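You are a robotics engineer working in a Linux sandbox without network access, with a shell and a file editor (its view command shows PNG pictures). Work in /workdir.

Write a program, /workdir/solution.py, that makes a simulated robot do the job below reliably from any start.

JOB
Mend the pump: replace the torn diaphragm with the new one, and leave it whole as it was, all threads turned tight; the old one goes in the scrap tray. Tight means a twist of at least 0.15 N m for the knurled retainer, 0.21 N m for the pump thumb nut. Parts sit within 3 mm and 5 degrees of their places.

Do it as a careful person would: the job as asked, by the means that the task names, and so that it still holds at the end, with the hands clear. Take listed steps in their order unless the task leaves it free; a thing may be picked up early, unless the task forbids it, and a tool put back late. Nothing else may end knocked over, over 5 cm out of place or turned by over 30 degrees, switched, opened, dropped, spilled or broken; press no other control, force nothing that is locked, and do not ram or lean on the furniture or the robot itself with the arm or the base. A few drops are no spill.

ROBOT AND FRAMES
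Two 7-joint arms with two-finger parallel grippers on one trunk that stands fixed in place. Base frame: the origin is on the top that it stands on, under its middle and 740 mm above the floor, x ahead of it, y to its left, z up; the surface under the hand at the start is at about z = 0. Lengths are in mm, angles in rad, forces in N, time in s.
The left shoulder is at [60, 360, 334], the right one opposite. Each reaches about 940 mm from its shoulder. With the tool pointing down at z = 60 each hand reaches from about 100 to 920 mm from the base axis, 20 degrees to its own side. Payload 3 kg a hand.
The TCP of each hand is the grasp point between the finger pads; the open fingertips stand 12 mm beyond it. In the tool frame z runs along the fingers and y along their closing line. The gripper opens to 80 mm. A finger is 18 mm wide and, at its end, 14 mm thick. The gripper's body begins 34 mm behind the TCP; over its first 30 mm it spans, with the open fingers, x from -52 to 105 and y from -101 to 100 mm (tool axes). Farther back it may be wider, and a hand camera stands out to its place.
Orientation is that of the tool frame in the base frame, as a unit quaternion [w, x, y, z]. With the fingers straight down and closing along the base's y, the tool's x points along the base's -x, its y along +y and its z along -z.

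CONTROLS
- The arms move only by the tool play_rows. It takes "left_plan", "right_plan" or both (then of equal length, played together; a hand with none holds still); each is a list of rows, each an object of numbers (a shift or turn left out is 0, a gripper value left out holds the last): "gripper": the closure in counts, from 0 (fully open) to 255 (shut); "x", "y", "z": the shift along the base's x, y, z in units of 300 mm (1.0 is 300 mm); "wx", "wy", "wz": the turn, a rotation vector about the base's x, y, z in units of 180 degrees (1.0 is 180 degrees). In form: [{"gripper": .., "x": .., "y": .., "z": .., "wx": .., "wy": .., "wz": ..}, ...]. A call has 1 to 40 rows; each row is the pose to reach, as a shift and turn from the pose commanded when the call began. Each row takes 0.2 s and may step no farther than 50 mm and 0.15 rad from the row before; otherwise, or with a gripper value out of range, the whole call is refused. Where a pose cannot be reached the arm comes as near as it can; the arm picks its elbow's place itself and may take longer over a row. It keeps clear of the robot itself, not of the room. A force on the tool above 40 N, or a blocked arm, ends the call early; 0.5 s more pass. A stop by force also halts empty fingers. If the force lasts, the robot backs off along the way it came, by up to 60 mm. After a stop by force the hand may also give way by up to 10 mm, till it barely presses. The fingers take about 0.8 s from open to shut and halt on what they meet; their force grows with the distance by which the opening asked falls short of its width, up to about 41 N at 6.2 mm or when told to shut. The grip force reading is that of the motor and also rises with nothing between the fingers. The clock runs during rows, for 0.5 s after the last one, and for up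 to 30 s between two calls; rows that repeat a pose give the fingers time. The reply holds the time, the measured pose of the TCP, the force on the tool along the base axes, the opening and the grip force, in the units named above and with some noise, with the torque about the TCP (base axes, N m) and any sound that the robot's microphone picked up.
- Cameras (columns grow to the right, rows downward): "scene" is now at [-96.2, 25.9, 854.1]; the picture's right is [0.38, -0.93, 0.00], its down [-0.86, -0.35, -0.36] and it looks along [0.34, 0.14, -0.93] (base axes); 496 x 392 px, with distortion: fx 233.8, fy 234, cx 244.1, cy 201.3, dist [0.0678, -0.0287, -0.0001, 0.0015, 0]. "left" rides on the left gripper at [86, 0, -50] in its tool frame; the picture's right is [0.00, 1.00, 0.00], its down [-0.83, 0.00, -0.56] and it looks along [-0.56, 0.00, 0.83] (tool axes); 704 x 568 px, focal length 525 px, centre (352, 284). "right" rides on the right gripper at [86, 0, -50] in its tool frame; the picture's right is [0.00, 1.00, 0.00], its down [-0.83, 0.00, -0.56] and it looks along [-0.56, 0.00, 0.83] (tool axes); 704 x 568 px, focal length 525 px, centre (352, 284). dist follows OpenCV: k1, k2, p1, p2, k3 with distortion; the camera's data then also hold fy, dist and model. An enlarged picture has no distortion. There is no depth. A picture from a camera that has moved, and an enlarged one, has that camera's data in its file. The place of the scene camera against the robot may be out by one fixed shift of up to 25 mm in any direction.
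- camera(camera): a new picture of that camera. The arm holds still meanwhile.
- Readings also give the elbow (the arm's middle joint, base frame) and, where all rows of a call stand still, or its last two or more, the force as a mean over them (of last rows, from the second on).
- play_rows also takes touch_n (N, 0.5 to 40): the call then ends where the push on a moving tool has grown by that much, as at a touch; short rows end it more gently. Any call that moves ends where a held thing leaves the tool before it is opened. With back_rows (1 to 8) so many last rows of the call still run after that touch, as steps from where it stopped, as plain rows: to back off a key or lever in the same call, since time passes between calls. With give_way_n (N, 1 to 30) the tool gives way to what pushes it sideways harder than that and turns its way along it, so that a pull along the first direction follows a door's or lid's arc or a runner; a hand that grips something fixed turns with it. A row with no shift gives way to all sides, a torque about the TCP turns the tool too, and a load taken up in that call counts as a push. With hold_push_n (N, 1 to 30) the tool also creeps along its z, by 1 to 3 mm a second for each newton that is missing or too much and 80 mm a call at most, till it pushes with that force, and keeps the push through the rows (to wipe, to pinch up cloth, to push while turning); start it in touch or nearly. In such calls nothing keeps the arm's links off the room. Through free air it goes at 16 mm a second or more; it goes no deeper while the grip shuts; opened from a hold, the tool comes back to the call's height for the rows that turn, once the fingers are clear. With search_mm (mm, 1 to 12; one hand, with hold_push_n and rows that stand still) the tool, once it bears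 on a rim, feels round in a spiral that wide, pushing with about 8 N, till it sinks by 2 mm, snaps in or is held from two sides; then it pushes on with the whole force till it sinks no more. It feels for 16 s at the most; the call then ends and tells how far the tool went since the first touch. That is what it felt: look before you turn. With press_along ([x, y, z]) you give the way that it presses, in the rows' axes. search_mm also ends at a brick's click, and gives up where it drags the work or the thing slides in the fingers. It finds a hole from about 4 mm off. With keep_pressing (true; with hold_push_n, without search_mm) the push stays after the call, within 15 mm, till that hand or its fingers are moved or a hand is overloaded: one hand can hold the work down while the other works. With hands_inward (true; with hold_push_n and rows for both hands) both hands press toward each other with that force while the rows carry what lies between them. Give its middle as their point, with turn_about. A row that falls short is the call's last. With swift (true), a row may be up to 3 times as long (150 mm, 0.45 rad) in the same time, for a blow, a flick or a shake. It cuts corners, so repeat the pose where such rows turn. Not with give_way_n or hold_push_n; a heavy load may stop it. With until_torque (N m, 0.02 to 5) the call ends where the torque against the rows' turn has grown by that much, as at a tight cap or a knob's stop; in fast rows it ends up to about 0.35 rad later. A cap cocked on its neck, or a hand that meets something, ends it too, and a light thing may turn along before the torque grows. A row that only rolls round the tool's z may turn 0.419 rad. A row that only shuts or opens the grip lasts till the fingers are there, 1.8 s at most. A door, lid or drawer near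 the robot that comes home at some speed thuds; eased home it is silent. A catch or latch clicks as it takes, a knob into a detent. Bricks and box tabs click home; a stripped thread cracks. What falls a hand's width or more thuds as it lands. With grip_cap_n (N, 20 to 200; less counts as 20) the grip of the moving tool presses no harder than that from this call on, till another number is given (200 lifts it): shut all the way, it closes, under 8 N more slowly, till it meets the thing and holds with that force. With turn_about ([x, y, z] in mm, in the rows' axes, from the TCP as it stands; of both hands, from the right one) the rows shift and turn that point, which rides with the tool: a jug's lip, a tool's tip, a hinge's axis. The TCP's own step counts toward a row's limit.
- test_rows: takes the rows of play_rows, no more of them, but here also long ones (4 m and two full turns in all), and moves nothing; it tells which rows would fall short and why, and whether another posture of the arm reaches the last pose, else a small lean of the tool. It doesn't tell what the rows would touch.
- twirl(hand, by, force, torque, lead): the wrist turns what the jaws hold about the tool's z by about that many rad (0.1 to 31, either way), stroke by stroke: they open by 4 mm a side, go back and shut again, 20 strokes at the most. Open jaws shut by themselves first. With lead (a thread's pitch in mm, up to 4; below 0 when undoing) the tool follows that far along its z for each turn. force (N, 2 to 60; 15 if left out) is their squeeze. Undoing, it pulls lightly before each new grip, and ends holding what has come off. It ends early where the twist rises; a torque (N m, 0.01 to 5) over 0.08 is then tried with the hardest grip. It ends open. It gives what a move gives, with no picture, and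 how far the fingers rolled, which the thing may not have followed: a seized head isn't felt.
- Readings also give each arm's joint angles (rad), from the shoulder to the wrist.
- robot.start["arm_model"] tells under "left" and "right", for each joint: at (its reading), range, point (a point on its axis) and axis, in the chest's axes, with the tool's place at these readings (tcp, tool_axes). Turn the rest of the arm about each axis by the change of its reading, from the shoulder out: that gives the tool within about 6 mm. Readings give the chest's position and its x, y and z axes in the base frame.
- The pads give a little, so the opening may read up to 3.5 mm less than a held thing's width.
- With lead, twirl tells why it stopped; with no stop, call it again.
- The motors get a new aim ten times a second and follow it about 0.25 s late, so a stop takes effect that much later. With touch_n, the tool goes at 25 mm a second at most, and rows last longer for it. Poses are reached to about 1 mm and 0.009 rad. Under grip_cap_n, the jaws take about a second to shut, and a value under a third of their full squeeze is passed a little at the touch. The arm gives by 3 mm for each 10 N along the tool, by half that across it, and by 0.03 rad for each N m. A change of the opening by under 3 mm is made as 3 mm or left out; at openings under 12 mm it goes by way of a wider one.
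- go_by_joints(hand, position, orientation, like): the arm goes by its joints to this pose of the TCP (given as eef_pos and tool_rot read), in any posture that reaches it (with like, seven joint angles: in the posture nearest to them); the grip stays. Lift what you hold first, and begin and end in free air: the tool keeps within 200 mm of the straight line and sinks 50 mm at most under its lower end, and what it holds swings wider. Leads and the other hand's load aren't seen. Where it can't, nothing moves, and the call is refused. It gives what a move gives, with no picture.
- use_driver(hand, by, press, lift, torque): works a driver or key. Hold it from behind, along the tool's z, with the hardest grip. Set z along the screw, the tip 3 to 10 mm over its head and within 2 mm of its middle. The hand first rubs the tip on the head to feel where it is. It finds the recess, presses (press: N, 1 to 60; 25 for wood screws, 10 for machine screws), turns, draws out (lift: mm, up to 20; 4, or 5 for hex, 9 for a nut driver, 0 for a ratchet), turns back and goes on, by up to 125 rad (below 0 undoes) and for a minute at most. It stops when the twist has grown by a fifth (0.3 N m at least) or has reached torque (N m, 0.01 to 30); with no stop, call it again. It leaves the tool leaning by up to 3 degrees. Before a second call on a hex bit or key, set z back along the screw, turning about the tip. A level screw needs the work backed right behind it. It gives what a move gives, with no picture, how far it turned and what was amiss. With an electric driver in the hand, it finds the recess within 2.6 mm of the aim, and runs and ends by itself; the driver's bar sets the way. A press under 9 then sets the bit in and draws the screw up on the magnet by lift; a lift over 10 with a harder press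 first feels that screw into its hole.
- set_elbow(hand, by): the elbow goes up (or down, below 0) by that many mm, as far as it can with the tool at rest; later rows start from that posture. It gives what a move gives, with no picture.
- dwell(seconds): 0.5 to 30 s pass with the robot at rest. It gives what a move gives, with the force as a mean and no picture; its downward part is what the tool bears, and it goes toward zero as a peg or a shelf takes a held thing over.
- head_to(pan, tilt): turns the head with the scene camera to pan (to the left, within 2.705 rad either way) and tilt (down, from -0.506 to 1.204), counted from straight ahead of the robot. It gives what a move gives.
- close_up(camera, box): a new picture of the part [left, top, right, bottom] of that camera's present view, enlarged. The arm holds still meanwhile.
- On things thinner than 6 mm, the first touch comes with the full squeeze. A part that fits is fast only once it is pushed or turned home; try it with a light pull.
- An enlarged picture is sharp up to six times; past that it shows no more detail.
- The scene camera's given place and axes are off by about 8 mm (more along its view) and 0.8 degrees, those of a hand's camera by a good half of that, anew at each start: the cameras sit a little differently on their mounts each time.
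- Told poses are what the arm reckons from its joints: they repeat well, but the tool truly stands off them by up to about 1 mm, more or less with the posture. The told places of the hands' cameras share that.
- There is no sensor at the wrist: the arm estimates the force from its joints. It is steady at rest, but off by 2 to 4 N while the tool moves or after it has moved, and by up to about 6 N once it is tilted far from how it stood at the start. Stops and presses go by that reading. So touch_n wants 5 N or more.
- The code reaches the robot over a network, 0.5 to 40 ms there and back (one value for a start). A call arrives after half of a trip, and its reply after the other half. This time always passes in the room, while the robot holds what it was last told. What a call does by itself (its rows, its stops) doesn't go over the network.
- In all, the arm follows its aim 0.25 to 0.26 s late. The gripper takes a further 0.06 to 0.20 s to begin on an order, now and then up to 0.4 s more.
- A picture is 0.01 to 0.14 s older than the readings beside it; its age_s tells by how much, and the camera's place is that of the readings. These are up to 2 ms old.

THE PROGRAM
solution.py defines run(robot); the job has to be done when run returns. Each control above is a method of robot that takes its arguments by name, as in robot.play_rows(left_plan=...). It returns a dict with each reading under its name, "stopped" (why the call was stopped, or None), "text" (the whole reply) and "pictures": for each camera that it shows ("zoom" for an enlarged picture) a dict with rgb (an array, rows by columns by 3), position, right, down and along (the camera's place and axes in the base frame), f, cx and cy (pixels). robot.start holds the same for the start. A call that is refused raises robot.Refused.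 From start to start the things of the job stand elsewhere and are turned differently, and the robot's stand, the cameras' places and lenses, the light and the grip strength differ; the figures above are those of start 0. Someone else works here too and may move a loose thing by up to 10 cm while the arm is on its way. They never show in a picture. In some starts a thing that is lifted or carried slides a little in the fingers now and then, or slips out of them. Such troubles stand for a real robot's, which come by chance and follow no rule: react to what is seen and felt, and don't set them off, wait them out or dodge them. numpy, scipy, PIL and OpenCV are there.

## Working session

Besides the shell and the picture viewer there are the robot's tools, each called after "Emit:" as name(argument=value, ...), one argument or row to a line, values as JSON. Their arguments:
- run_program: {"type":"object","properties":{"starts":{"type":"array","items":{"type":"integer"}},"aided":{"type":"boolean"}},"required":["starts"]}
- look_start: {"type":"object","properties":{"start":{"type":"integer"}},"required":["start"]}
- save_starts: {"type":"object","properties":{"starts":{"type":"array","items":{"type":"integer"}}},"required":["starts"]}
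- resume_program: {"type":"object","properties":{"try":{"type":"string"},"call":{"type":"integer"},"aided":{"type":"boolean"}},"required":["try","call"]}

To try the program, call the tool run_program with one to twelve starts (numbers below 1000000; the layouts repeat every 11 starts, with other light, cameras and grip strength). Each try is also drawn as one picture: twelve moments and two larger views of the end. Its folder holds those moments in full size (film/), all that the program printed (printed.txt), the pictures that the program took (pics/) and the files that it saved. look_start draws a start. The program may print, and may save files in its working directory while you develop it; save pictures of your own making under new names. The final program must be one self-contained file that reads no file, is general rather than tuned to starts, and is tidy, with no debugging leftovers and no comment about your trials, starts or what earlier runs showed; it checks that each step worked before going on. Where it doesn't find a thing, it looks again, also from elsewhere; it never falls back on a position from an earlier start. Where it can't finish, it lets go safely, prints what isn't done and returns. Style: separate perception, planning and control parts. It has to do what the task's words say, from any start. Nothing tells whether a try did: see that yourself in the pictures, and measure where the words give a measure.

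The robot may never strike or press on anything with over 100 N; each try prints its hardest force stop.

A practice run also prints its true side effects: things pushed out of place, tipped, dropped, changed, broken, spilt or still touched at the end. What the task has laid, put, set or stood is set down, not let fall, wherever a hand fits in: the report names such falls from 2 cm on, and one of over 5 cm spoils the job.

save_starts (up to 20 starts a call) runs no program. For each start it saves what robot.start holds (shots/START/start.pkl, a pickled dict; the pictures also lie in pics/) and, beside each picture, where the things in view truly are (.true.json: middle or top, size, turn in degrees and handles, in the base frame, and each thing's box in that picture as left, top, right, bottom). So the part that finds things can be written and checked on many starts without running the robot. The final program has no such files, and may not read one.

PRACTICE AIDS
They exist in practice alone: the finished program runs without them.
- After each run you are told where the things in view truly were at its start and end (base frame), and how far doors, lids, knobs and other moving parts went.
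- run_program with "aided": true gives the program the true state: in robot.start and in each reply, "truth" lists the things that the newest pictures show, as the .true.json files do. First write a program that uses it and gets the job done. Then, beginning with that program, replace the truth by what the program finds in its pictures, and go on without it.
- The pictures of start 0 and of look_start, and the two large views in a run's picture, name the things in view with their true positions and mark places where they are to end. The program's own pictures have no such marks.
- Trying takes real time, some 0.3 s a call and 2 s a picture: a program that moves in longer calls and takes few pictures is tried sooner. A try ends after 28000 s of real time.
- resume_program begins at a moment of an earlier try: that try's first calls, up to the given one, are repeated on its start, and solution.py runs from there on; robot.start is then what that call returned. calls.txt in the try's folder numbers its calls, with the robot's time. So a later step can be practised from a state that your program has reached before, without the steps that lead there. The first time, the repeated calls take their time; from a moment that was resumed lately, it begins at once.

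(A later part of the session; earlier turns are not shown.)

```bash
cd /workdir; cat src/c_percept.py
```

```text
# --------------------------------------------------------------------------------------------
# Perception
#
# Things are found by fitting their edges to a picture of a hand camera.  A hand's frame has its
# origin at the TCP, z from the fingertips toward the wrist and x toward the camera.
# --------------------------------------------------------------------------------------------

def chroma(rgb):
    logs = np.log(rgb + 4)
    return logs[..., :2] - logs[..., 1:]


class Eye:
    """A hand camera.  `mount` is how it sits against its told place, good to `error` mm."""

    def __init__(self):
        self.mount, self.error = np.eye(4), 5.0
        self.table = None

    def learn_table(self, views):
        """Take the commonest warm colour in the pictures for that of the table."""
        colours = np.vstack([chroma(view.rgb[::4, ::4]).reshape(-1, 2) for view in views])
        colours = colours[(colours > (0.05, 0.1)).all(1)]
        self.table = np.median(colours, 0)
        for _ in range(3):
            self.table = np.median(colours[(np.abs(colours - self.table) < (0.06, 0.1)).all(1)], 0)

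    def has(self, colour, rgb):
        relative = chroma(rgb) - self.table
        return ((relative > colour[0]) & (relative < colour[1])).all(-1)


class View:
    """One picture of a hand camera, with the hand's pose and opening at that time."""

    def __init__(self, picture, eye, hand, opening):
        self.eye, self.hand = eye, hand
        self.rgb = cv2.GaussianBlur(np.asarray(picture["rgb"], np.float32), (0, 0), 0.9)
        self.focal = picture["f"]
        self.centre = np.array([picture["cx"], picture["cy"]]) - 0.5
        axes = np.c_[picture["right"], picture["down"], picture["along"]]
        self.told = frame(picture["position"], Rotation.from_matrix(axes).as_rotvec())
        self.open = np.zeros(self.rgb.shape[:2], np.uint8)
        self.open[3:-3, 3:-3] = 1
        slack = eye.error
        finger = lifted(box(-9 - slack, 9 + slack, -1 - slack, 15 + slack), 0) + (0, opening / 2, 0)
        finger = np.vstack([finger + (0, 0, -9.5 - slack), finger + (0, 0, 25)])
        for side in (1, -1):
            self.paint(self.open, carry(hand, finger * (1, side, 1)), 0)

    @property
    def camera(self):
        return self.told @ self.eye.mount

    def paint(self, image, points, value, grown=0):
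        """Fill the outline of a convex body's corners in an image."""
        hull = cv2.convexHull(self.project(points).round().astype(np.int32))
        cv2.fillConvexPoly(image, hull, value)
        cv2.polylines(image, [hull], True, value, 2 * grown + 1)

    def cover(self, shape, pose):
        """Leave out what a shape hides."""
        for solid in shape.solids:
            self.paint(self.open, carry(pose, solid.corners()), 0, grown=6)

    def project(self, points, camera=None):
        local = carry(inverse(self.camera if camera is None else camera), points)
        return self.centre + self.focal * local[..., :2] / np.maximum(local[..., 2:], 1.0)

    @staticmethod
    def sample(image, pixels):
        grid = np.atleast_2d(pixels[..., 0]), np.atleast_2d(pixels[..., 1])
        values = cv2.remap(image, *(g.astype(np.float32) for g in grid), cv2.INTER_LINEAR)
        return values.reshape(pixels.shape[:-1] + image.shape[2:])

    def shows(self, pixels):
        return self.sample(self.open, pixels) > 0

    def pixels_per_mm(self, point):
        return self.focal / distance(point, self.camera[:3, 3])

    def visible(self, shape, pose, points):
        """Which of a shape's points this picture can show."""
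        eye = carry(inverse(pose), self.camera[:3, 3])
        return shape.shown(points, eye) & self.shows(self.project(carry(pose, points)))

    def coloured(self, thing, pose):
        """The share of a thing's face that has its colour."""
        face = thing.shape.face
        seen = self.visible(thing.shape, pose, face)
        colours = self.sample(self.rgb, self.project(carry(pose, face)))[seen]
        return float(self.eye.has(thing.colour, colours).mean()) if seen.any() else 0.0


@dataclass
class Match:
    """Edge points of a shape, each with the line in a picture on which it was found."""
    view: View
    points: np.ndarray
    normals: np.ndarray
    offsets: np.ndarray
    expected: int

    def errors(self, pose, mount):
        pixels = self.view.project(carry(pose, self.points), self.view.told @ mount)
        return (pixels * self.normals).sum(1) - self.offsets


@dataclass
class Sighting:
    """Where a shape was seen; `support` is the share of its edges that the picture bears out."""
    pose: np.ndarray
    support: float
    match: Match


def match_edges(view, shape, pose, reach):
    """Look across each edge of the shape, up to `reach` pixels, for an edge in the picture."""
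    seen = view.visible(shape, pose, shape.points)
    points, tangents = shape.points[seen], shape.tangents[seen]
    if len(points) < 12:
        return Match(view, np.zeros((0, 3)), np.zeros((0, 2)), np.zeros(0), 1)
    pixels = view.project(carry(pose, points))
    along = view.project(carry(pose, points + 0.1 * tangents)) - pixels
    along /= np.linalg.norm(along, axis=1)[:, None] + 1e-9
    normals = np.c_[along[:, 1], -along[:, 0]]
    steps = np.arange(-np.ceil(reach) - 1.5, np.ceil(reach) + 1.6, 0.5)
    line = pixels[:, None] + steps[None, :, None] * normals[:, None]
    profile = np.mean([view.sample(view.rgb, line + k * along[:, None])
                       for k in (-2, -1, 0, 1, 2)], 0)
    profile /= profile.mean(1, keepdims=True) + 16
    slope = np.linalg.norm(profile[:, 2:] - profile[:, :-2], axis=2)
    before, here, after, steps = slope[:, :-2], slope[:, 1:-1], slope[:, 2:], steps[2:-2]
    peak = (here >= before) & (here > after) & (here > 0.035)
    worth = peak * np.sqrt(here) * np.exp(-(steps / reach) ** 2)
    rows, best = np.arange(len(points)), worth.argmax(1)
    before, here, after = before[rows, best], here[rows, best], after[rows, best]
    shift = steps[best] + 0.25 * (after - before) / np.maximum(2 * here - before - after, 1e-6)
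    found = peak[rows, best] & view.shows(pixels + shift[:, None] * normals)
    offsets = (pixels * normals).sum(1) + shift
    return Match(view, points[found], normals[found], offsets[found], len(points))


def adjust(errors, values, spread, tolerance):
    """Robust least squares for values that are about zero within `spread`; 0 holds one fixed."""
    spread = np.array(spread, float)
    basis = np.diag(spread)[spread > 0]
    x = values[spread > 0] / spread[spread > 0]
    for _ in range(3):
        now = errors(x @ basis)
        jacobian = np.array([errors((x + 1e-3 * e) @ basis) - now for e in np.eye(len(x))]).T / 1e-3
        weights = 0.1 / (1 + (now / tolerance) ** 2) ** 2
        x = x - np.linalg.solve(jacobian.T @ (weights[:, None] * jacobian) + np.eye(len(x)),
                                jacobian.T @ (weights * now) + x)
    return x @ basis


def fit(view, shape, guess, spread, slack):
    """Move a shape that lies within `slack` mm of its picture onto it.

    `spread` tells how far it may shift along, and turn about, its own axes.
    """
    scale = view.pixels_per_mm(carry(guess, (0, 0, shape.top)))
    tolerance = max(1.0, 0.25 * scale)
    change, pose = np.zeros(6), guess
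    for reach in np.geomspace(max(2 * tolerance, slack * scale), 1.5 * tolerance, 5):
        match = match_edges(view, shape, pose, reach)
        if len(match.points) < 12:
            return Sighting(guess, 0.0, match)
        change = adjust(lambda x: match.errors(guess @ frame(x[:3], x[3:]), view.eye.mount),
                        change, spread, reach / 2)
        pose = guess @ frame(change[:3], change[3:])
    near = np.abs(match.errors(pose, view.eye.mount)) < tolerance
    return Sighting(pose, near.sum() / match.expected, match)


def best_of(sightings):
    return max(filter(None, sightings), key=lambda sighting: sighting.support, default=None)


def credible(view, thing, sighting):
    if sighting.support >= 0.45 and view.coloured(thing, sighting.pose) >= 0.6:
        return sighting
    return None


def confirm(view, thing, guess, slack=2.5):
    """The thing if it stands level at about this pose, else None."""
    spread = (4, 4, 0.7 * view.eye.error, 0, 0, 0.06 if thing.period else 0)
    return credible(view, thing, fit(view, thing.shape, guess, spread, slack))


def plan_fields(view, thing, centre, half, cell):
    """Edge strength in eight directions, and the thing's colour, on a level square of cells."""
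    ticks = np.arange(-half, half + 1) * cell
    x, y = np.meshgrid(centre[0] + ticks, centre[1] + ticks)
    pixels = view.project(np.dstack([x, y, np.full_like(x, centre[2])]))
    blur = max(0.3, 0.4 * cell * view.pixels_per_mm(centre))
    plan = view.sample(cv2.GaussianBlur(view.rgb, (0, 0), blur), pixels)
    shown = cv2.erode(view.shows(pixels).astype(np.uint8), np.ones((3, 3)))
    dx, dy = (cv2.Sobel(np.log(plan + 16), cv2.CV_32F, *d, scale=0.125) for d in ((1, 0), (0, 1)))
    cos2, sin2 = (dx * dx - dy * dy).sum(2), 2 * (dx * dy).sum(2)
    strength = shown * np.hypot(cos2, sin2) / (np.hypot(cos2, sin2) + 0.06 ** 2)
    angle = np.arctan2(sin2, cos2) / 2
    edges = [cv2.GaussianBlur(strength * np.cos(angle - k * np.pi / 8) ** 8, (0, 0), 0.8)
             for k in range(8)]
    return edges, (shown * view.eye.has(thing.colour, plan)).astype(np.float32)


def template(view, shape, pose, whole):
    """Edge points as they fall on the plane of the shape's face, and their directions (0 to 7).

    Only the face's own edges keep their look when the shape is slid far.
    """
    eye = view.camera[:3, 3]
    chosen = (shape.shown(shape.points, carry(inverse(pose), eye)) if whole
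              else shape.points[:, 2] == shape.top)
    chosen = np.flatnonzero(chosen)[::max(1, chosen.sum() // (140 if whole else 70))]
    rays = carry(pose, shape.points[chosen]) - eye
    spots = eye[:2] + rays[:, :2] * (pose[2, 3] + shape.top - eye[2]) / rays[:, 2:]
    along = shape.tangents[chosen] @ pose[:3, :3].T
    directions = np.round(np.arctan2(along[:, 0], -along[:, 1]) * 8 / np.pi).astype(int) % 8
    return spots - place_of(pose), directions


def scan(view, thing, guess, radius, turns, whole, avoid=()):
    """Slide a thing over the picture at each of some turns; gives poses, the likeliest first."""
    shape, cell = thing.shape, 2.0 if thing.period and not whole else 1.25
    poses = [turned(guess, turn) for turn in turns]
    templates = [template(view, shape, pose, whole) for pose in poses]
    span = int(radius / cell)
    extent = max(np.abs(spots).max() for spots, _ in templates)
    margin = int(max(extent, np.linalg.norm(shape.face[:, :2], axis=1).max()) / cell) + 2
    edges, colour = plan_fields(view, thing, carry(guess, (0, 0, shape.top)), span + margin, cell)
    ticks = np.arange(-span, span + 1) * cell
    x, y = np.meshgrid(ticks, ticks)
    allowed = np.all([np.hypot(x + guess[0, 3] - p[0], y + guess[1, 3] - p[1]) > 12
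                      for p in avoid], axis=0)

    def mean_over(fields, spots):
        corners = np.round(spots / cell).astype(int) + margin
        return sum(field[j:j + len(x), i:i + len(x)]
                   for field, (i, j) in zip(fields, corners)) / len(spots)

    found = []
    for pose, (spots, directions) in zip(poses, templates):
        face = carry(pose, shape.face)[:, :2] - place_of(pose)
        score = allowed * mean_over([edges[d] for d in directions], spots)
        score *= 0.2 + mean_over([colour] * len(face), face)
        j, i = np.unravel_index(score.argmax(), score.shape)
        found.append((score[j, i], shifted(pose, (x[j, i], y[j, i], 0))))
    return [pose for _, pose in sorted(found, key=lambda entry: -entry[0])]


def seek_near(view, thing, guess, radius=12.0):
    """The thing if it stands level within `radius` of this pose and is turned alike."""
    turns = np.linspace(-0.07, 0.07, 5) if thing.period else [0.0]
    errors = (0, 4, -4) if view.eye.error > 2 else (0,)
    starts = [pose for z in errors
              for pose in scan(view, thing, raised(guess, z), radius, turns, True)[:6 // len(errors)]]
    sighting = best_of(confirm(view, thing, start) for start in [guess] + starts)
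    if sighting:
        ray = carry(sighting.pose, (0, 0, thing.shape.top)) - view.camera[:3, 3]
        sighting.pose = shifted(sighting.pose, ray * (guess[2, 3] - sighting.pose[2, 3]) / ray[2])
    return sighting


def seek(view, thing, guess, radius, avoid=()):
    """The thing if it stands level within `radius` of the guess and not at a place to avoid."""
    period = min(thing.period, np.pi)
    turns = np.arange(-period / 2, period / 2, 0.07) if period else [0.0]
    flips = (0, np.pi) if thing.period > np.pi else (0,)
    return best_of(seek_near(view, thing, turned(pose, flip))
                   for pose in scan(view, thing, guess, radius, turns, False, avoid)[:2]
                   for flip in flips)


def on_pump(view, pump, part, seated):
    """Whether a part is on its pins and, if that is asked, down on its seat."""
    seat = pump.seat_of(part)
    rises = (0, 3, 6, 9) if part.thread and not seated else (0,)
    sighting = best_of(seek_near(view, part, raised(seat, rise)) for rise in rises)
    return bool(sighting) and distance(place_of(sighting.pose), place_of(seat)) < (1.8 if seated else 5)


def in_hand(view, plate, hold):
    """The pose of a held plate in the hand's frame, or None if it is not about as expected."""
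    spread = (1.5, 0.7, 3, 0.01, 0.05, 0.01)
    sighting = best_of(credible(view, plate, fit(view, plate.shape, view.hand @ raised(hold, -slide),
                                                 spread, 2.0)) for slide in (0, 3, 6, 9))
    return inverse(view.hand) @ sighting.pose if sighting else None


def calibrate(sightings, thing, height):
    """Find how a camera sits from several views of a thing that stands level at a known height.

    Gives the thing's pose.
    """
    views = [sighting.match.view for sighting in sightings]
    matches = [sighting.match for sighting in sightings]
    eye, guess = views[0].eye, at_height(sightings[0].pose, height)
    spread = (20, 20, 0, 0, 0, 0.1 if thing.period else 0, 3, 3, 9, 0.006, 0.006, 0.006)
    values, pose = np.zeros(12), guess
    for tolerance in (300, 10, 1.5, 1.0, 0.8):
        if tolerance <= 1:
            matches = [match_edges(view, thing.shape, pose, 2.5) for view in views]

        def errors(x):
            moved, mount = guess @ frame(x[:3], x[3:6]), frame(x[6:9], x[9:])
            return np.concatenate([match.errors(moved, mount) for match in matches])

        values = adjust(errors, values, spread, tolerance)
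        pose, eye.mount = guess @ frame(values[:3], values[3:6]), frame(values[6:9], values[9:])
    eye.error = 0.8 if len(views) > 1 else 3.0
    return pose


def first_sight(view, thing, guess, radius):
    """Find a thing with a camera that may sit far off along its view, and make up for that."""
    sightings = []
    for depth in (24, -24, 12, -12, 0):
        view.eye.mount = frame((0, 0, depth))
        sightings.append(seek(view, thing, guess, radius))
    sighting = best_of(sightings)
    if sighting:
        sighting.pose = calibrate([sighting], thing, guess[2, 3])
    return sighting


class Floor:
    """Where the table is bare, apart from some known things, which are given as (shape, pose).

    Whatever else stands on it, or is hidden, counts as `TALLEST` high.
    """
    TALLEST, WALLS = 280.0, np.array([740.0, 875.0])
    CELL, CORNER = 2.5, np.array([-100.0, -600.0])

    def __init__(self, views, known):
        cells = np.dstack(np.meshgrid(np.arange(400), np.arange(480))) * self.CELL + self.CORNER
        ground = np.dstack([cells, np.zeros(cells.shape[:2])])
        bare = np.zeros(cells.shape[:2], np.uint8)
        for view in views:
            bare |= view.sample(self._bare(view, known), view.project(ground))
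        bare = cv2.morphologyEx(bare, cv2.MORPH_OPEN, np.ones((5, 5)))
        inside, outside = (cv2.distanceTransform(m, cv2.DIST_L2, 5) for m in (bare, 1 - bare))
        self.map = self.CELL * np.clip(inside - outside, -100, 100)

    @staticmethod
    def _bare(view, known):
        bare = view.eye.has(TABLE, cv2.GaussianBlur(view.rgb, (0, 0), 1.5)).astype(np.uint8)
        for shape, pose in known:
            for solid in shape.solids:
                view.paint(bare, carry(pose, solid.corners()), 1, grown=12)
        return cv2.morphologyEx(bare, cv2.MORPH_CLOSE, np.ones((7, 7))) & view.open

    def gaps(self, points):
        """How far each point is from the walls and from everything unknown."""
        beside = View.sample(self.map, (points[..., :2] - self.CORNER) / self.CELL)
        return np.minimum(np.maximum(beside, points[..., 2] - self.TALLEST),
                          (self.WALLS - points[..., :2]).min(-1))
```

```bash
cd /workdir; cat src/d_plan.py src/e_control.py
```

```text
# --------------------------------------------------------------------------------------------
# Planning
# --------------------------------------------------------------------------------------------

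BASES = {"left": np.array([60.0, 360.0]), "right": np.array([60.0, -360.0])}
TRAVEL = 185.0      # a hand at this height, and what it holds, passes over the pump
OVERHEAD = 335.0    # and at this one over everything
HOVER = 80.0        # from so far above, the camera looks straight at what is then gripped
PLAY = 14.0         # how much wider than a part the fingers open
MAST_CLEARANCE = 85.0
ROBOT_ZONE = 170.0  # behind this x stand only the arms and the mast, which the robot itself avoids


def hand_points(opening):
    """Points on the outside of a hand: fingers, body, box and camera, wrist."""
    fingers = [(x, side * (opening / 2 + y), z) for x in (-9, 9) for side in (1, -1)
               for y, z in ((0, -FINGERTIP), (14, -FINGERTIP), (20, 10))]
    body = [(x, y, 34) for x in (-22, 22) for y in np.linspace(-101, 101, 9)]
    mounted = [(x, y, 45) for x in (-52, 70, 105) for y in (-25, 25)]
    return np.vstack([fingers, body, mounted, lifted(circle(60, corners=6), 330)])


def carry_all(poses, points):
    poses = np.asarray(poses)
    return np.einsum("nij,mj->nmi", poses[:, :3, :3], points) + poses[:, None, :3, 3]


def shortfall(have, want):
    return np.maximum(0.0, np.subtract(want, have)) ** 2


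def crowding(floor, things, points):
    """For each set of points, a cost for coming near unknown ground or the things."""
    cost = shortfall(np.where(points[..., 0] > ROBOT_ZONE, floor.gaps(points), np.inf).min(-1), 20)
    for thing in things:
        gap = thing.shape.gaps(carry(inverse(thing.pose), points)).min(-1)
        cost = cost + 4 * shortfall(gap, 10) + 200 * shortfall(gap, 4)
    return cost


def hovering(grip, height=HOVER):
    return grip @ frame((0, 0, height))


def grip_on_pump(pump, part):
    seat = pump.seat_of(part)
    return at_height(seat, max(part.lowest, seat[2, 3] + part.grip))


def looking_at(place, reach, yaw=np.pi, lean=0.595):
    """The hand's pose that aims its camera at a place; at the usual lean, from straight above."""
    camera = np.array([86.0, 0.0, 50.0]) - reach * np.array([0.561, 0.0, 0.828])
    return level(place, 0, yaw) @ frame(rotation=(0, -lean, 0)) @ frame(-camera)


def plan_lookouts(floor, place):
    """Poses from which to look for a thing: aimed at a place, then round about it."""
    poses = [looking_at(place + offset, 445, yaw, lean)
             for offset in ((0, 0), (80, 80), (80, -80), (-80, 0))
             for yaw, lean in ((np.pi, 0.595), (-1.8, 0.45), (np.pi, 0.0), (1.2, 0.2))]
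    return [pose for pose in poses if floor.gaps(carry(pose, hand_points(80))).min() > 10]


def beside_base(base, azimuth, radius, z, lean=0.0):
    """A hand's pose by its bearing and distance from a base, with the camera on the far side."""
    return level(base + radius * heading(azimuth), z, azimuth) @ frame(rotation=(0, lean, 0))


def plan_close_grip(base, part):
    """For a part close by a base: poses from which to see it, and the one in which to grip it."""
    azimuth, radius = bearing(place_of(part.pose) - base), distance(place_of(part.pose), base)
    lean, z = np.clip((230 - radius) / 400, 0, 0.2), part.pose[2, 3]
    outlook = beside_base(base, azimuth, radius + 55, 75, lean / 2)
    views = [turned(outlook, 0.4), turned(outlook, -0.4),
             beside_base(base, azimuth, radius + 15, 52, lean)]
    return views, beside_base(base, azimuth, radius, max(z + 5, FINGERTIP + 0.6 + 5 * lean), lean)


def wheeled(pose, turn, run):
    """Where the pump stands after a turn about its tail and a run along its length."""
    return turned(pose @ frame(Pump.TAIL), turn) @ frame((run, 0, 0) - Pump.TAIL)


def wheeling_path(pose, moves, turn_step=0.05, run_step=10.0):
    """The pump's poses along some moves, each of them a turn or a run."""
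    path = [pose]
    for turn, run in moves:
        count = int(np.ceil(max(abs(turn) / turn_step, abs(run) / run_step)))
        path += [wheeled(path[-1], turn * k / count, run * k / count) for k in range(1, count + 1)]
    return path


def plan_way_out(floor, tray, home):
    """Moves that bring the pump to where the right hand has room to turn on its nuts."""
    outline = Shape([Solid(Pump.BASE, 0, 6)]).points[::8]
    swing = lifted(circle(108, corners=24), TRAVEL)

    def cost_of_place(turn, run):
        pose = wheeled(home, turn, run)
        nuts = carry(pose, [(STUD_X, 0, 0), (-STUD_X, 0, 0)])
        return (shortfall(np.linalg.norm(nuts[:, :2] - BASES["left"], axis=1).min(), 252)
                + shortfall(np.linalg.norm(nuts, axis=1).min(), 238)
                + 1e4 * shortfall(-abs(wrapped(yaw_of(pose) + 1.35)), -0.5)
                + 0.1 * crowding(floor, [], (nuts[:, None] + swing).reshape(-1, 3))
                + 10 * abs(turn) + 0.1 * run + 30 * bool(turn or run))

    def cost_of_way(turn, run):
        path = wheeling_path(home, [(turn, 0), (0, run)], 0.15, 25.0)
        hands = carry_all(path, carry(Pump.MOTOR_GRIP, hand_points(80)))
        return np.max(crowding(floor, [tray], carry_all(path, outline)) + crowding(floor, [tray], hands))

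    places = sorted((cost_of_place(turn, run), turn, run)
                    for turn in 0.05 * np.arange(-30, 31) for run in range(0, 300, 6))
    least, moves = np.inf, []
    for cost, turn, run in places:
        if cost >= least:
            break
        cost += cost_of_way(turn, run)
        if cost < least:
            least, moves = cost, [move for move in ((turn, 0), (0, run)) if any(move)]
    return moves


def plan_way_back(pose, home):
    """Moves that bring the pump to its home: aim it, run it, turn it straight."""
    way = carry(inverse(pose), carry(home, Pump.TAIL))[:2] - Pump.TAIL[:2]
    aim = wrapped(bearing(way), period=np.pi) if np.linalg.norm(way) > 1.5 else 0.0
    if abs(aim) > 0.3 and np.linalg.norm(way) < 30:
        return [(0, 35.0)] + plan_way_back(wheeled(pose, 0, 35.0), home)
    return [(aim, 0), (0, way @ heading(aim)), (wrapped(yaw_of(home) - yaw_of(pose) - aim), 0)]


def plan_spot(floor, things, part, shape):
    """A pose on the table with room for a shape, and for the hand that lays the part there."""
    spots = np.array([level((x, y), 0, yaw) for x in range(280, 700, 8) for y in range(-230, 0, 10)
                      for yaw in (-1.57, -1.87, -1.27)
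                      if 345 < distance((x, y), BASES["right"]) < 700])
    hand = hand_points(part.width + PLAY) + (0, 0, max(part.grip, FINGERTIP))
    body = np.vstack([shape.points[::10], shape.face[::2] * (0.7, 0.3, 0)]) * (1, 1, 0)
    cost = crowding(floor, things, carry_all(spots, np.vstack([hand, body])))
    return spots[np.argmin(cost + 0.5 * spots[:, 0, 3] + 20 * np.abs(spots[:, 0, 0]))]


def rank_poses(floor, things, base, poses, opening, liking):
    """A hand's poses in the order to try them: first those with room, not too near the robot."""
    wrists = carry_all(poses, np.array([(0.0, 0.0, 210.0)]))[:, 0, :2]
    hands = carry_all(poses, hand_points(opening))
    cramped = (shortfall(np.linalg.norm(wrists - base, axis=1), 310)
               + shortfall(np.linalg.norm(hands[..., :2], axis=2).min(1), MAST_CLEARANCE))
    return [poses[index] for index in np.argsort(liking + cramped + crowding(floor, things, hands))]


def free_turns(part):
    return np.zeros(1) if part.period else wrapped(np.arange(0, 2 * np.pi, np.pi / 8))


def plan_grips(floor, things, base, part):
    """The hand's poses in which to grip a part that lies about."""
    choices = [(turn, lean) for turn in free_turns(part) for lean in (0, -0.15, 0.15, -0.3, 0.3, -0.45)]
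    lowest = FINGERTIP + 0.6 - part.pose[2, 3]
    poses = [part.pose @ level((0, 0), max(part.grip, lowest + 5 * abs(lean)), turn)
             @ frame(rotation=(0, lean, 0)) for turn, lean in choices]
    liking = [20 * abs(turn) + 500 * abs(lean) + 100 * bool(lean) for turn, lean in choices]
    return rank_poses(floor, things, base, poses, part.width + PLAY, liking)


def plan_layings(floor, things, base, part, pose, hold):
    """The hand's poses that lay a held part at a pose; a round one may be turned."""
    poses = [turned(pose, turn) @ inverse(hold) for turn in free_turns(part)]
    return rank_poses(floor, things, base, poses, part.width + PLAY, 20 * np.abs(free_turns(part)))


def plan_scrapping(floor, things, base, tray, hold):
    """The hand's poses that lay a held diaphragm in the tray, leaning where the arm needs it."""
    outward = bearing(place_of(tray.pose) - base)
    place = place_of(tray.pose) + 12 * heading(outward)
    choices = [(turn, lean) for turn in np.linspace(-1.6, 1.6, 9) for lean in (0, 0.12, 0.24, 0.36)]
    poses = []
    for turn, lean in choices:
        pose = level(place, 0, outward + np.pi + turn) @ frame(rotation=(0, -lean, 0))
        fingers, body = np.split(carry(pose, hand_points(60))[:, 2], [12])
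        rim = carry(pose @ hold, lifted(circle(26), 0))[:, 2]
        poses.append(raised(pose, max(TRAY_FLOOR + 2.5 - min(fingers.min(), rim.min()),
                                      tray.shape.top + 3 - body.min())))
    liking = [20 * abs(turn) + 300 * lean for turn, lean in choices]
    return rank_poses(floor, things, base, poses, 60, liking)


def plan_routes(floor, path_through, start, goal):
    """Ways for a hand from one pose to another, as lists of poses, the best first."""
    if distance(place_of(start), place_of(goal)) < 15 and start[2, 3] > goal[2, 3] - 15 \
            and np.linalg.norm(turn_between(start, goal)) < 0.2:
        return [[goal]]
    up, over = (at_height(pose, max(pose[2, 3], TRAVEL)) for pose in (start, goal))
    high_up, high_over = (at_height(pose, max(pose[2, 3], OVERHEAD)) for pose in (start, goal))
    corners = [level((x, y), TRAVEL, yaw) for x in (240, 290) for y in (-140, -90, -40, 40)
               for yaw in (yaw_of(start), yaw_of(goal))]
    ways = [[], [high_up], [high_over], [high_up, high_over]]
    ways += [[corner] for corner in corners]
    ways += [[corner, at_height(corner, OVERHEAD)] for corner in corners if goal[2, 3] > 300]
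    ways += [[at_height(corner, OVERHEAD), corner] for corner in corners if start[2, 3] > 300]
    hand = hand_points(80)

    def cost(way):
        path = np.array(path_through([up] + way + [over], 30.0, 0.3))
        path = path[path[:, 2, 3] > TRAVEL - 1]
        length = np.linalg.norm(np.diff(path[:, :3, 3], axis=0), axis=1).sum()
        return length + 2 * crowding(floor, [], carry_all(path, hand)).max()

    return [[up] + way + [over, goal] for way in sorted(ways, key=cost)]


# --------------------------------------------------------------------------------------------
# Control
# --------------------------------------------------------------------------------------------

class Arm:
    """An arm with its hand and camera.

    `pose` is the hand's pose as measured, `aim` as commanded; `hold` is the pose of the `held`
    part in the hand's frame.
    """
    TOOL = frame(rotation=(np.pi, 0, 0))
    SQUEEZE = 8.0
    MIDDLE_ROLL = -0.785
    STRETCHED = np.array([-0.9, -0.25, 0, 2.77, 0, 0.62, 0])
    FOLDED = np.array([-1.45, 0.2, 0.7, 2.63, 2.72, -0.38, 0.5])

    def __init__(self, robot, side):
        self.robot, self.side, self.base = robot, side, BASES[side]
        self.model, self.chest = robot.start["arm_model"][side], robot.start["chest position"]
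        self.eye = Eye()
        self.held = self.hold = None
        self.folding = 0.0
        self._read(robot.start)
        self.aim = self.pose

    def _read(self, reply):
        tool = Rotation.from_quat(np.roll(reply[f"{self.side}_tool_rot"], -1))
        self.pose = frame(reply[f"{self.side}_eef_pos"], tool.as_rotvec()) @ self.TOOL
        self.opening = reply[f"{self.side}_opening"]
        self.twist = reply[f"{self.side}_torque"][2]
        self.roll = reply[f"{self.side}_joint angles"][6]

    def _order(self, control, **arguments):
        """Call a control that moves the arm; gives why it ended early, or None."""
        try:
            reply = control(**arguments)
        except self.robot.Refused as refusal:
            raise Trouble(f"the robot refused: {refusal}") from refusal
        self._read(reply)
        return reply["stopped"] or ("out of reach" if "out of reach" in reply["text"] else None)

    def _rows(self, steps):
        rows, row, turn = [], {}, np.zeros(3)
        for step in steps:
            if np.isscalar(step):
                row = dict(row, gripper=float(np.clip(255 * (1 - step / 80), 0, 255)))
            else:
                shift, turn = step[:3, 3] - self.aim[:3, 3], turn_between(self.aim, step, near=turn)
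                row = dict(zip(("x", "y", "z", "wx", "wy", "wz"),
                               np.r_[shift / 300, turn / np.pi].tolist()))
            rows.append(row)
        return {f"{self.side}_plan": rows}

    def _check_hold(self):
        if self.held and self.opening < self.held.width - self.SQUEEZE / 2:
            part, self.held = self.held, None
            part.pose = level(place_of(self.pose), 0, yaw_of(self.pose @ self.hold))
            raise Trouble(f"the {part.name} slipped out of the fingers")

    def look(self):
        picture = self.robot.camera(camera=self.side)["pictures"][self.side]
        return View(picture, self.eye, self.pose, self.opening)

    def play(self, steps, **options):
        """Play steps, each a pose or an opening; tells whether a stop asked for ended them."""
        end = ([self.aim] + [step for step in steps if not np.isscalar(step)])[-1]
        stop = self._order(self.robot.play_rows, **self._rows(steps), **options)
        if stop:
            end = at_height(end, self.pose[2, 3]) if "row's line" in stop else self.pose
        self.aim = end
        self._check_hold()
        if stop and "asked" not in stop:
            raise Trouble(f"the {self.side} arm did not get there: {stop}")
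        return bool(stop)

    def path_through(self, poses, step=45.0, turn_step=0.14):
        """Small steps from the aim on through some poses, turning the way that the wrist can."""
        sign = 1 if self.side == "right" else -1
        path, start, spare = [], self.aim, sign * (self.roll - self.MIDDLE_ROLL)
        for end in poses:
            spare += wrapped(bearing(place_of(end) - self.base) - bearing(place_of(start) - self.base))
            turn = wrapped(yaw_of(end) - yaw_of(start), spare)
            spare -= turn
            shift, lean = end[:3, 3] - start[:3, 3], lean_of(start)
            tip = lean_of(end) - lean
            stride = step if end[2, 3] > TRAVEL - 1 else min(step, 20.0)
            count = int(np.ceil(max(np.linalg.norm(shift) / stride, 1e-6,
                                    (abs(turn) + np.linalg.norm(tip)) / turn_step)))
            path += [frame(start[:3, 3] + k * shift, (0, 0, yaw_of(start) + k * turn))
                     @ frame(rotation=lean + k * tip) for k in np.arange(1, count + 1) / count]
            start = end
        return path

    def reaches(self, poses):
        rows = self._rows(self.path_through(poses, 120.0, 0.6))
        try:
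            return "every row is in reach" in self.robot.test_rows(**rows)["text"]
        except self.robot.Refused:
            return False

    def move(self, poses, step=45.0):
        path = self.path_through(poses, step) + [poses[-1]]
        for first in range(0, len(path), 21):
            self.play(path[first:first + 21])

    def settle(self):
        """In free air, take a share of what is between aim and pose for an error of the aim."""
        self.aim = shifted(self.aim, 0.25 * (self.pose[:3, 3] - self.aim[:3, 3]))

    def _yields(self, by):
        """Push down or pull up lightly; tells whether the hand went along."""
        start = self.pose[2, 3]
        self.play([at_height(self.aim, start + by)])
        return (self.pose[2, 3] - start) / by > 0.5

    def pulls_free(self):
        return self._yields(3.0)

    def lower(self, height, touch=7.0):
        """Go down gently, to a height at the most; tells whether something bears the hand."""
        while self.aim[2, 3] > height + 0.01:
            path = self.path_through([at_height(self.aim, height)], 2.0)
            if self.play(path[:40], touch_n=touch) and not self._yields(-2.0):
                return True
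        return self.pose[2, 3] - self.aim[2, 3] > 1.5

    def rub(self, radius):
        """Move in a small circle, so that a part that bears on a pin's tip finds its way on."""
        centre = self.aim
        self.play([shifted(centre, (x, y, 0)) for x, y in circle(radius, corners=8)]
                  + [shifted(centre, (radius, 0, 0)), centre])

    def descend(self, grip, gently=30.0):
        """Bring the open fingers down round a thing, feeling the last part of the way."""
        self.move([raised(grip, gently)])
        if self.lower(grip[2, 3], touch=9.0) and self.pose[2, 3] > grip[2, 3] + 1.5:
            raise Trouble("the fingers met something on their way down")

    def expect_width(self, width):
        if abs(self.opening - width) > 2.5:
            raise Trouble(f"the fingers shut to {self.opening:.0f} mm, not {width:.0f} mm")

    def grasp(self, width):
        self.play([width - self.SQUEEZE])
        self.expect_width(width)

    def take(self, part):
        """Note that the fingers hold a part; they have drawn it to the middle between them."""
        hold = inverse(self.pose) @ part.pose
        hold[1, 3] = 0.0
        lean = lean_of(inverse(hold))[1] if tilt_of(hold) > 0.04 else 0.0
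        self.held, self.hold = part, frame(hold[:3, 3], (0, -lean, 0))

    def release(self, opening):
        self.held = None
        self.play([at_height(self.aim, self.pose[2, 3]), opening])

    def lower_elbow(self, by):
        self._order(self.robot.set_elbow, hand=self.side, by=-by)

    def pose_at(self, joints):
        """The hand's pose at some joint angles."""
        model, pose = self.model, frame(self.chest)
        for point, axis, angle in zip(model["point"], model["axis"], joints - model["at"]):
            pose = pose @ frame(point, np.multiply(axis, angle)) @ frame(np.negative(point))
        axes = Rotation.from_matrix(np.transpose(model["tool_axes"]))
        return pose @ frame(model["tcp"], axes.as_rotvec()) @ self.TOOL

    def fold(self, shares):
        """Go by shares of the way to a posture with the wrist turned over, for things close by."""
        for self.folding in shares:
            joints = self.STRETCHED + self.folding * (self.FOLDED - self.STRETCHED)
            tool = self.pose_at(joints) @ self.TOOL
            turn = np.roll(Rotation.from_matrix(tool[:3, :3]).as_quat(), 1)
            stop = self._order(self.robot.go_by_joints, hand=self.side, like=joints.tolist(),
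                               position=tool[:3, 3].tolist(), orientation=turn.tolist())
            self.aim = self.pose
            self._check_hold()
            if stop:
                raise Trouble(f"the {self.side} arm did not change its posture: {stop}")


class Spanner:
    """Turns a part on its thread, stroke by stroke, with the hand of an arm."""

    def __init__(self, arm, part, seat):
        self.arm, self.part, self.thread, self.seat = arm, part, part.thread, seat

    def _grip(self, turn):
        """The hand's pose on the part as it now stands, turned from where doing up begins."""
        rise = self.thread.pitch * np.clip(self.thread.length - self.thread.turns, 0, self.thread.length)
        height = max(self.part.lowest, self.seat[2, 3] + rise + self.part.grip)
        return at_height(turned(self.seat, turn), height)

    def _roll(self, start, by, lead=True, step=0.38):
        count = int(np.ceil(abs(by) / step + 1e-6))
        rise = lead * self.thread.pitch / (2 * np.pi)
        return [raised(turned(start, turn), rise * turn) for turn in by * np.arange(1, count + 1) / count]

    def _reach_round(self, grip):
        """Steps that let go of the part and bring the open fingers to another grip."""
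        arm = self.arm
        turn = wrapped(yaw_of(grip) - yaw_of(arm.aim))
        start = turned(grip, -turn)
        return ([at_height(arm.aim, arm.pose[2, 3]), self.part.width + 10, start]
                + self._roll(start, turn, lead=False) + [grip])

    def _follow(self, stroke):
        """Correct the seat by how the arm has given way in a stroke; the pump may creep."""
        x, y, _ = carry(inverse(self.arm.aim), self.arm.pose[:3, 3])
        error = self.arm.aim[:3, :2] @ ((x - y * np.sin(stroke)) / (1 - np.cos(stroke)), y)
        self.seat = shifted(self.seat, 0.4 * error)

    def undo(self):
        """Unscrew the part; the hand ends holding it, just off the thread."""
        arm, thread, width = self.arm, self.thread, self.part.width
        while thread.turns > -4:
            grip = self._grip(-thread.sweep)
            arm.play(self._reach_round(grip) + [width - arm.SQUEEZE] + self._roll(grip, thread.sweep))
            arm.expect_width(width)
            self._follow(thread.sweep)
            thread.turns -= thread.sweep / (2 * np.pi)
            if thread.turns < 1.2 and arm.pulls_free():
                thread.turns = 0.0
                return
        thread.turns = 0.0
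        raise Trouble(f"the {self.part.name} does not come off")

    def start(self, entry):
        """Set the held part on the tip of its thread and turn it; tells whether it has taken."""
        arm, thread = self.arm, self.thread
        arm.move([raised(entry, 12)])
        deepest = entry[2, 3] - 7
        if not arm.lower(deepest):
            raise Trouble(f"the {self.part.name} did not meet its thread")
        arm.rub(1.3)
        arm.lower(deepest)
        arm.play(self._roll(arm.aim, -thread.sweep))
        if arm.pulls_free():
            arm.move([raised(arm.aim, 9)])
            return False
        thread.turns = thread.sweep / (2 * np.pi)
        return True

    def do_up(self):
        """Screw the part down and tighten it."""
        arm, thread = self.arm, self.thread
        while thread.turns < thread.length + 4:
            grip = self._grip(0)
            arm.play(self._reach_round(grip) + [self.part.width - arm.SQUEEZE])
            arm.expect_width(self.part.width)
            step = 0.38 if thread.turns < thread.length - 1.3 else 0.15
            resists = arm.play(self._roll(grip, -thread.sweep, step=step), until_torque=0.3)
            self._follow(-thread.sweep)
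            thread.turns += wrapped(yaw_of(grip) - yaw_of(arm.pose), thread.sweep / 2) / (2 * np.pi)
            if (resists or thread.turns > thread.length + 1.5) and self.tighten():
                if thread.turns < thread.length - 1.5:
                    raise Trouble(f"the {self.part.name} jams on its thread")
                thread.turns = thread.length
                return
        thread.turns = thread.length
        raise Trouble(f"the {self.part.name} does not get tight")

    def tighten(self):
        """Twist the part in small steps; tells whether it stood more than the twist asked.

        The twist is read as what falls away when the fingers open.
        """
        arm, needed = self.arm, self.thread.torque
        arm.play(self._reach_round(self._grip(-self.thread.sweep / 2)))
        for _ in range(3):
            rest = arm.twist
            arm.play([0.0])
            arm.expect_width(self.part.width)
            for _ in range(10):
                arm.play([turned(arm.aim, -0.015)])
                if arm.twist - rest > needed + 0.15:
                    break
            loaded = arm.twist
            arm.play([self.part.width + 10])
            if loaded - arm.twist >= needed + 0.08:
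                return True
        return False


def slip_on(arm, entry):
    """Lower the held part over the tips of its pins; tells whether it went."""
    arm.move([raised(entry, 12)])
    if arm.lower(entry[2, 3] - 4):
        arm.rub(1.0)
        if arm.lower(entry[2, 3] - 4):
            arm.move([raised(entry, 14)])
            return False
    return True


def wheel_pump(arm, pump, moves):
    """Lift the pump's end by the motor, which the fingers hold, and move it like a barrow."""
    path = wheeling_path(pump.pose, moves)
    hands = [raised(pose @ Pump.MOTOR_GRIP, 12) for pose in path]
    try:
        arm.move(hands[:1], 4.0)
        arm.move(hands[1:])
        arm.expect_width(Pump.MOTOR_WIDTH)
    finally:
        arm.move([at_height(arm.aim, Pump.MOTOR_GRIP[2, 3])], 4.0)
        arm.release(80)
        pump.pose = at_height(arm.aim @ inverse(Pump.MOTOR_GRIP), 0)
```

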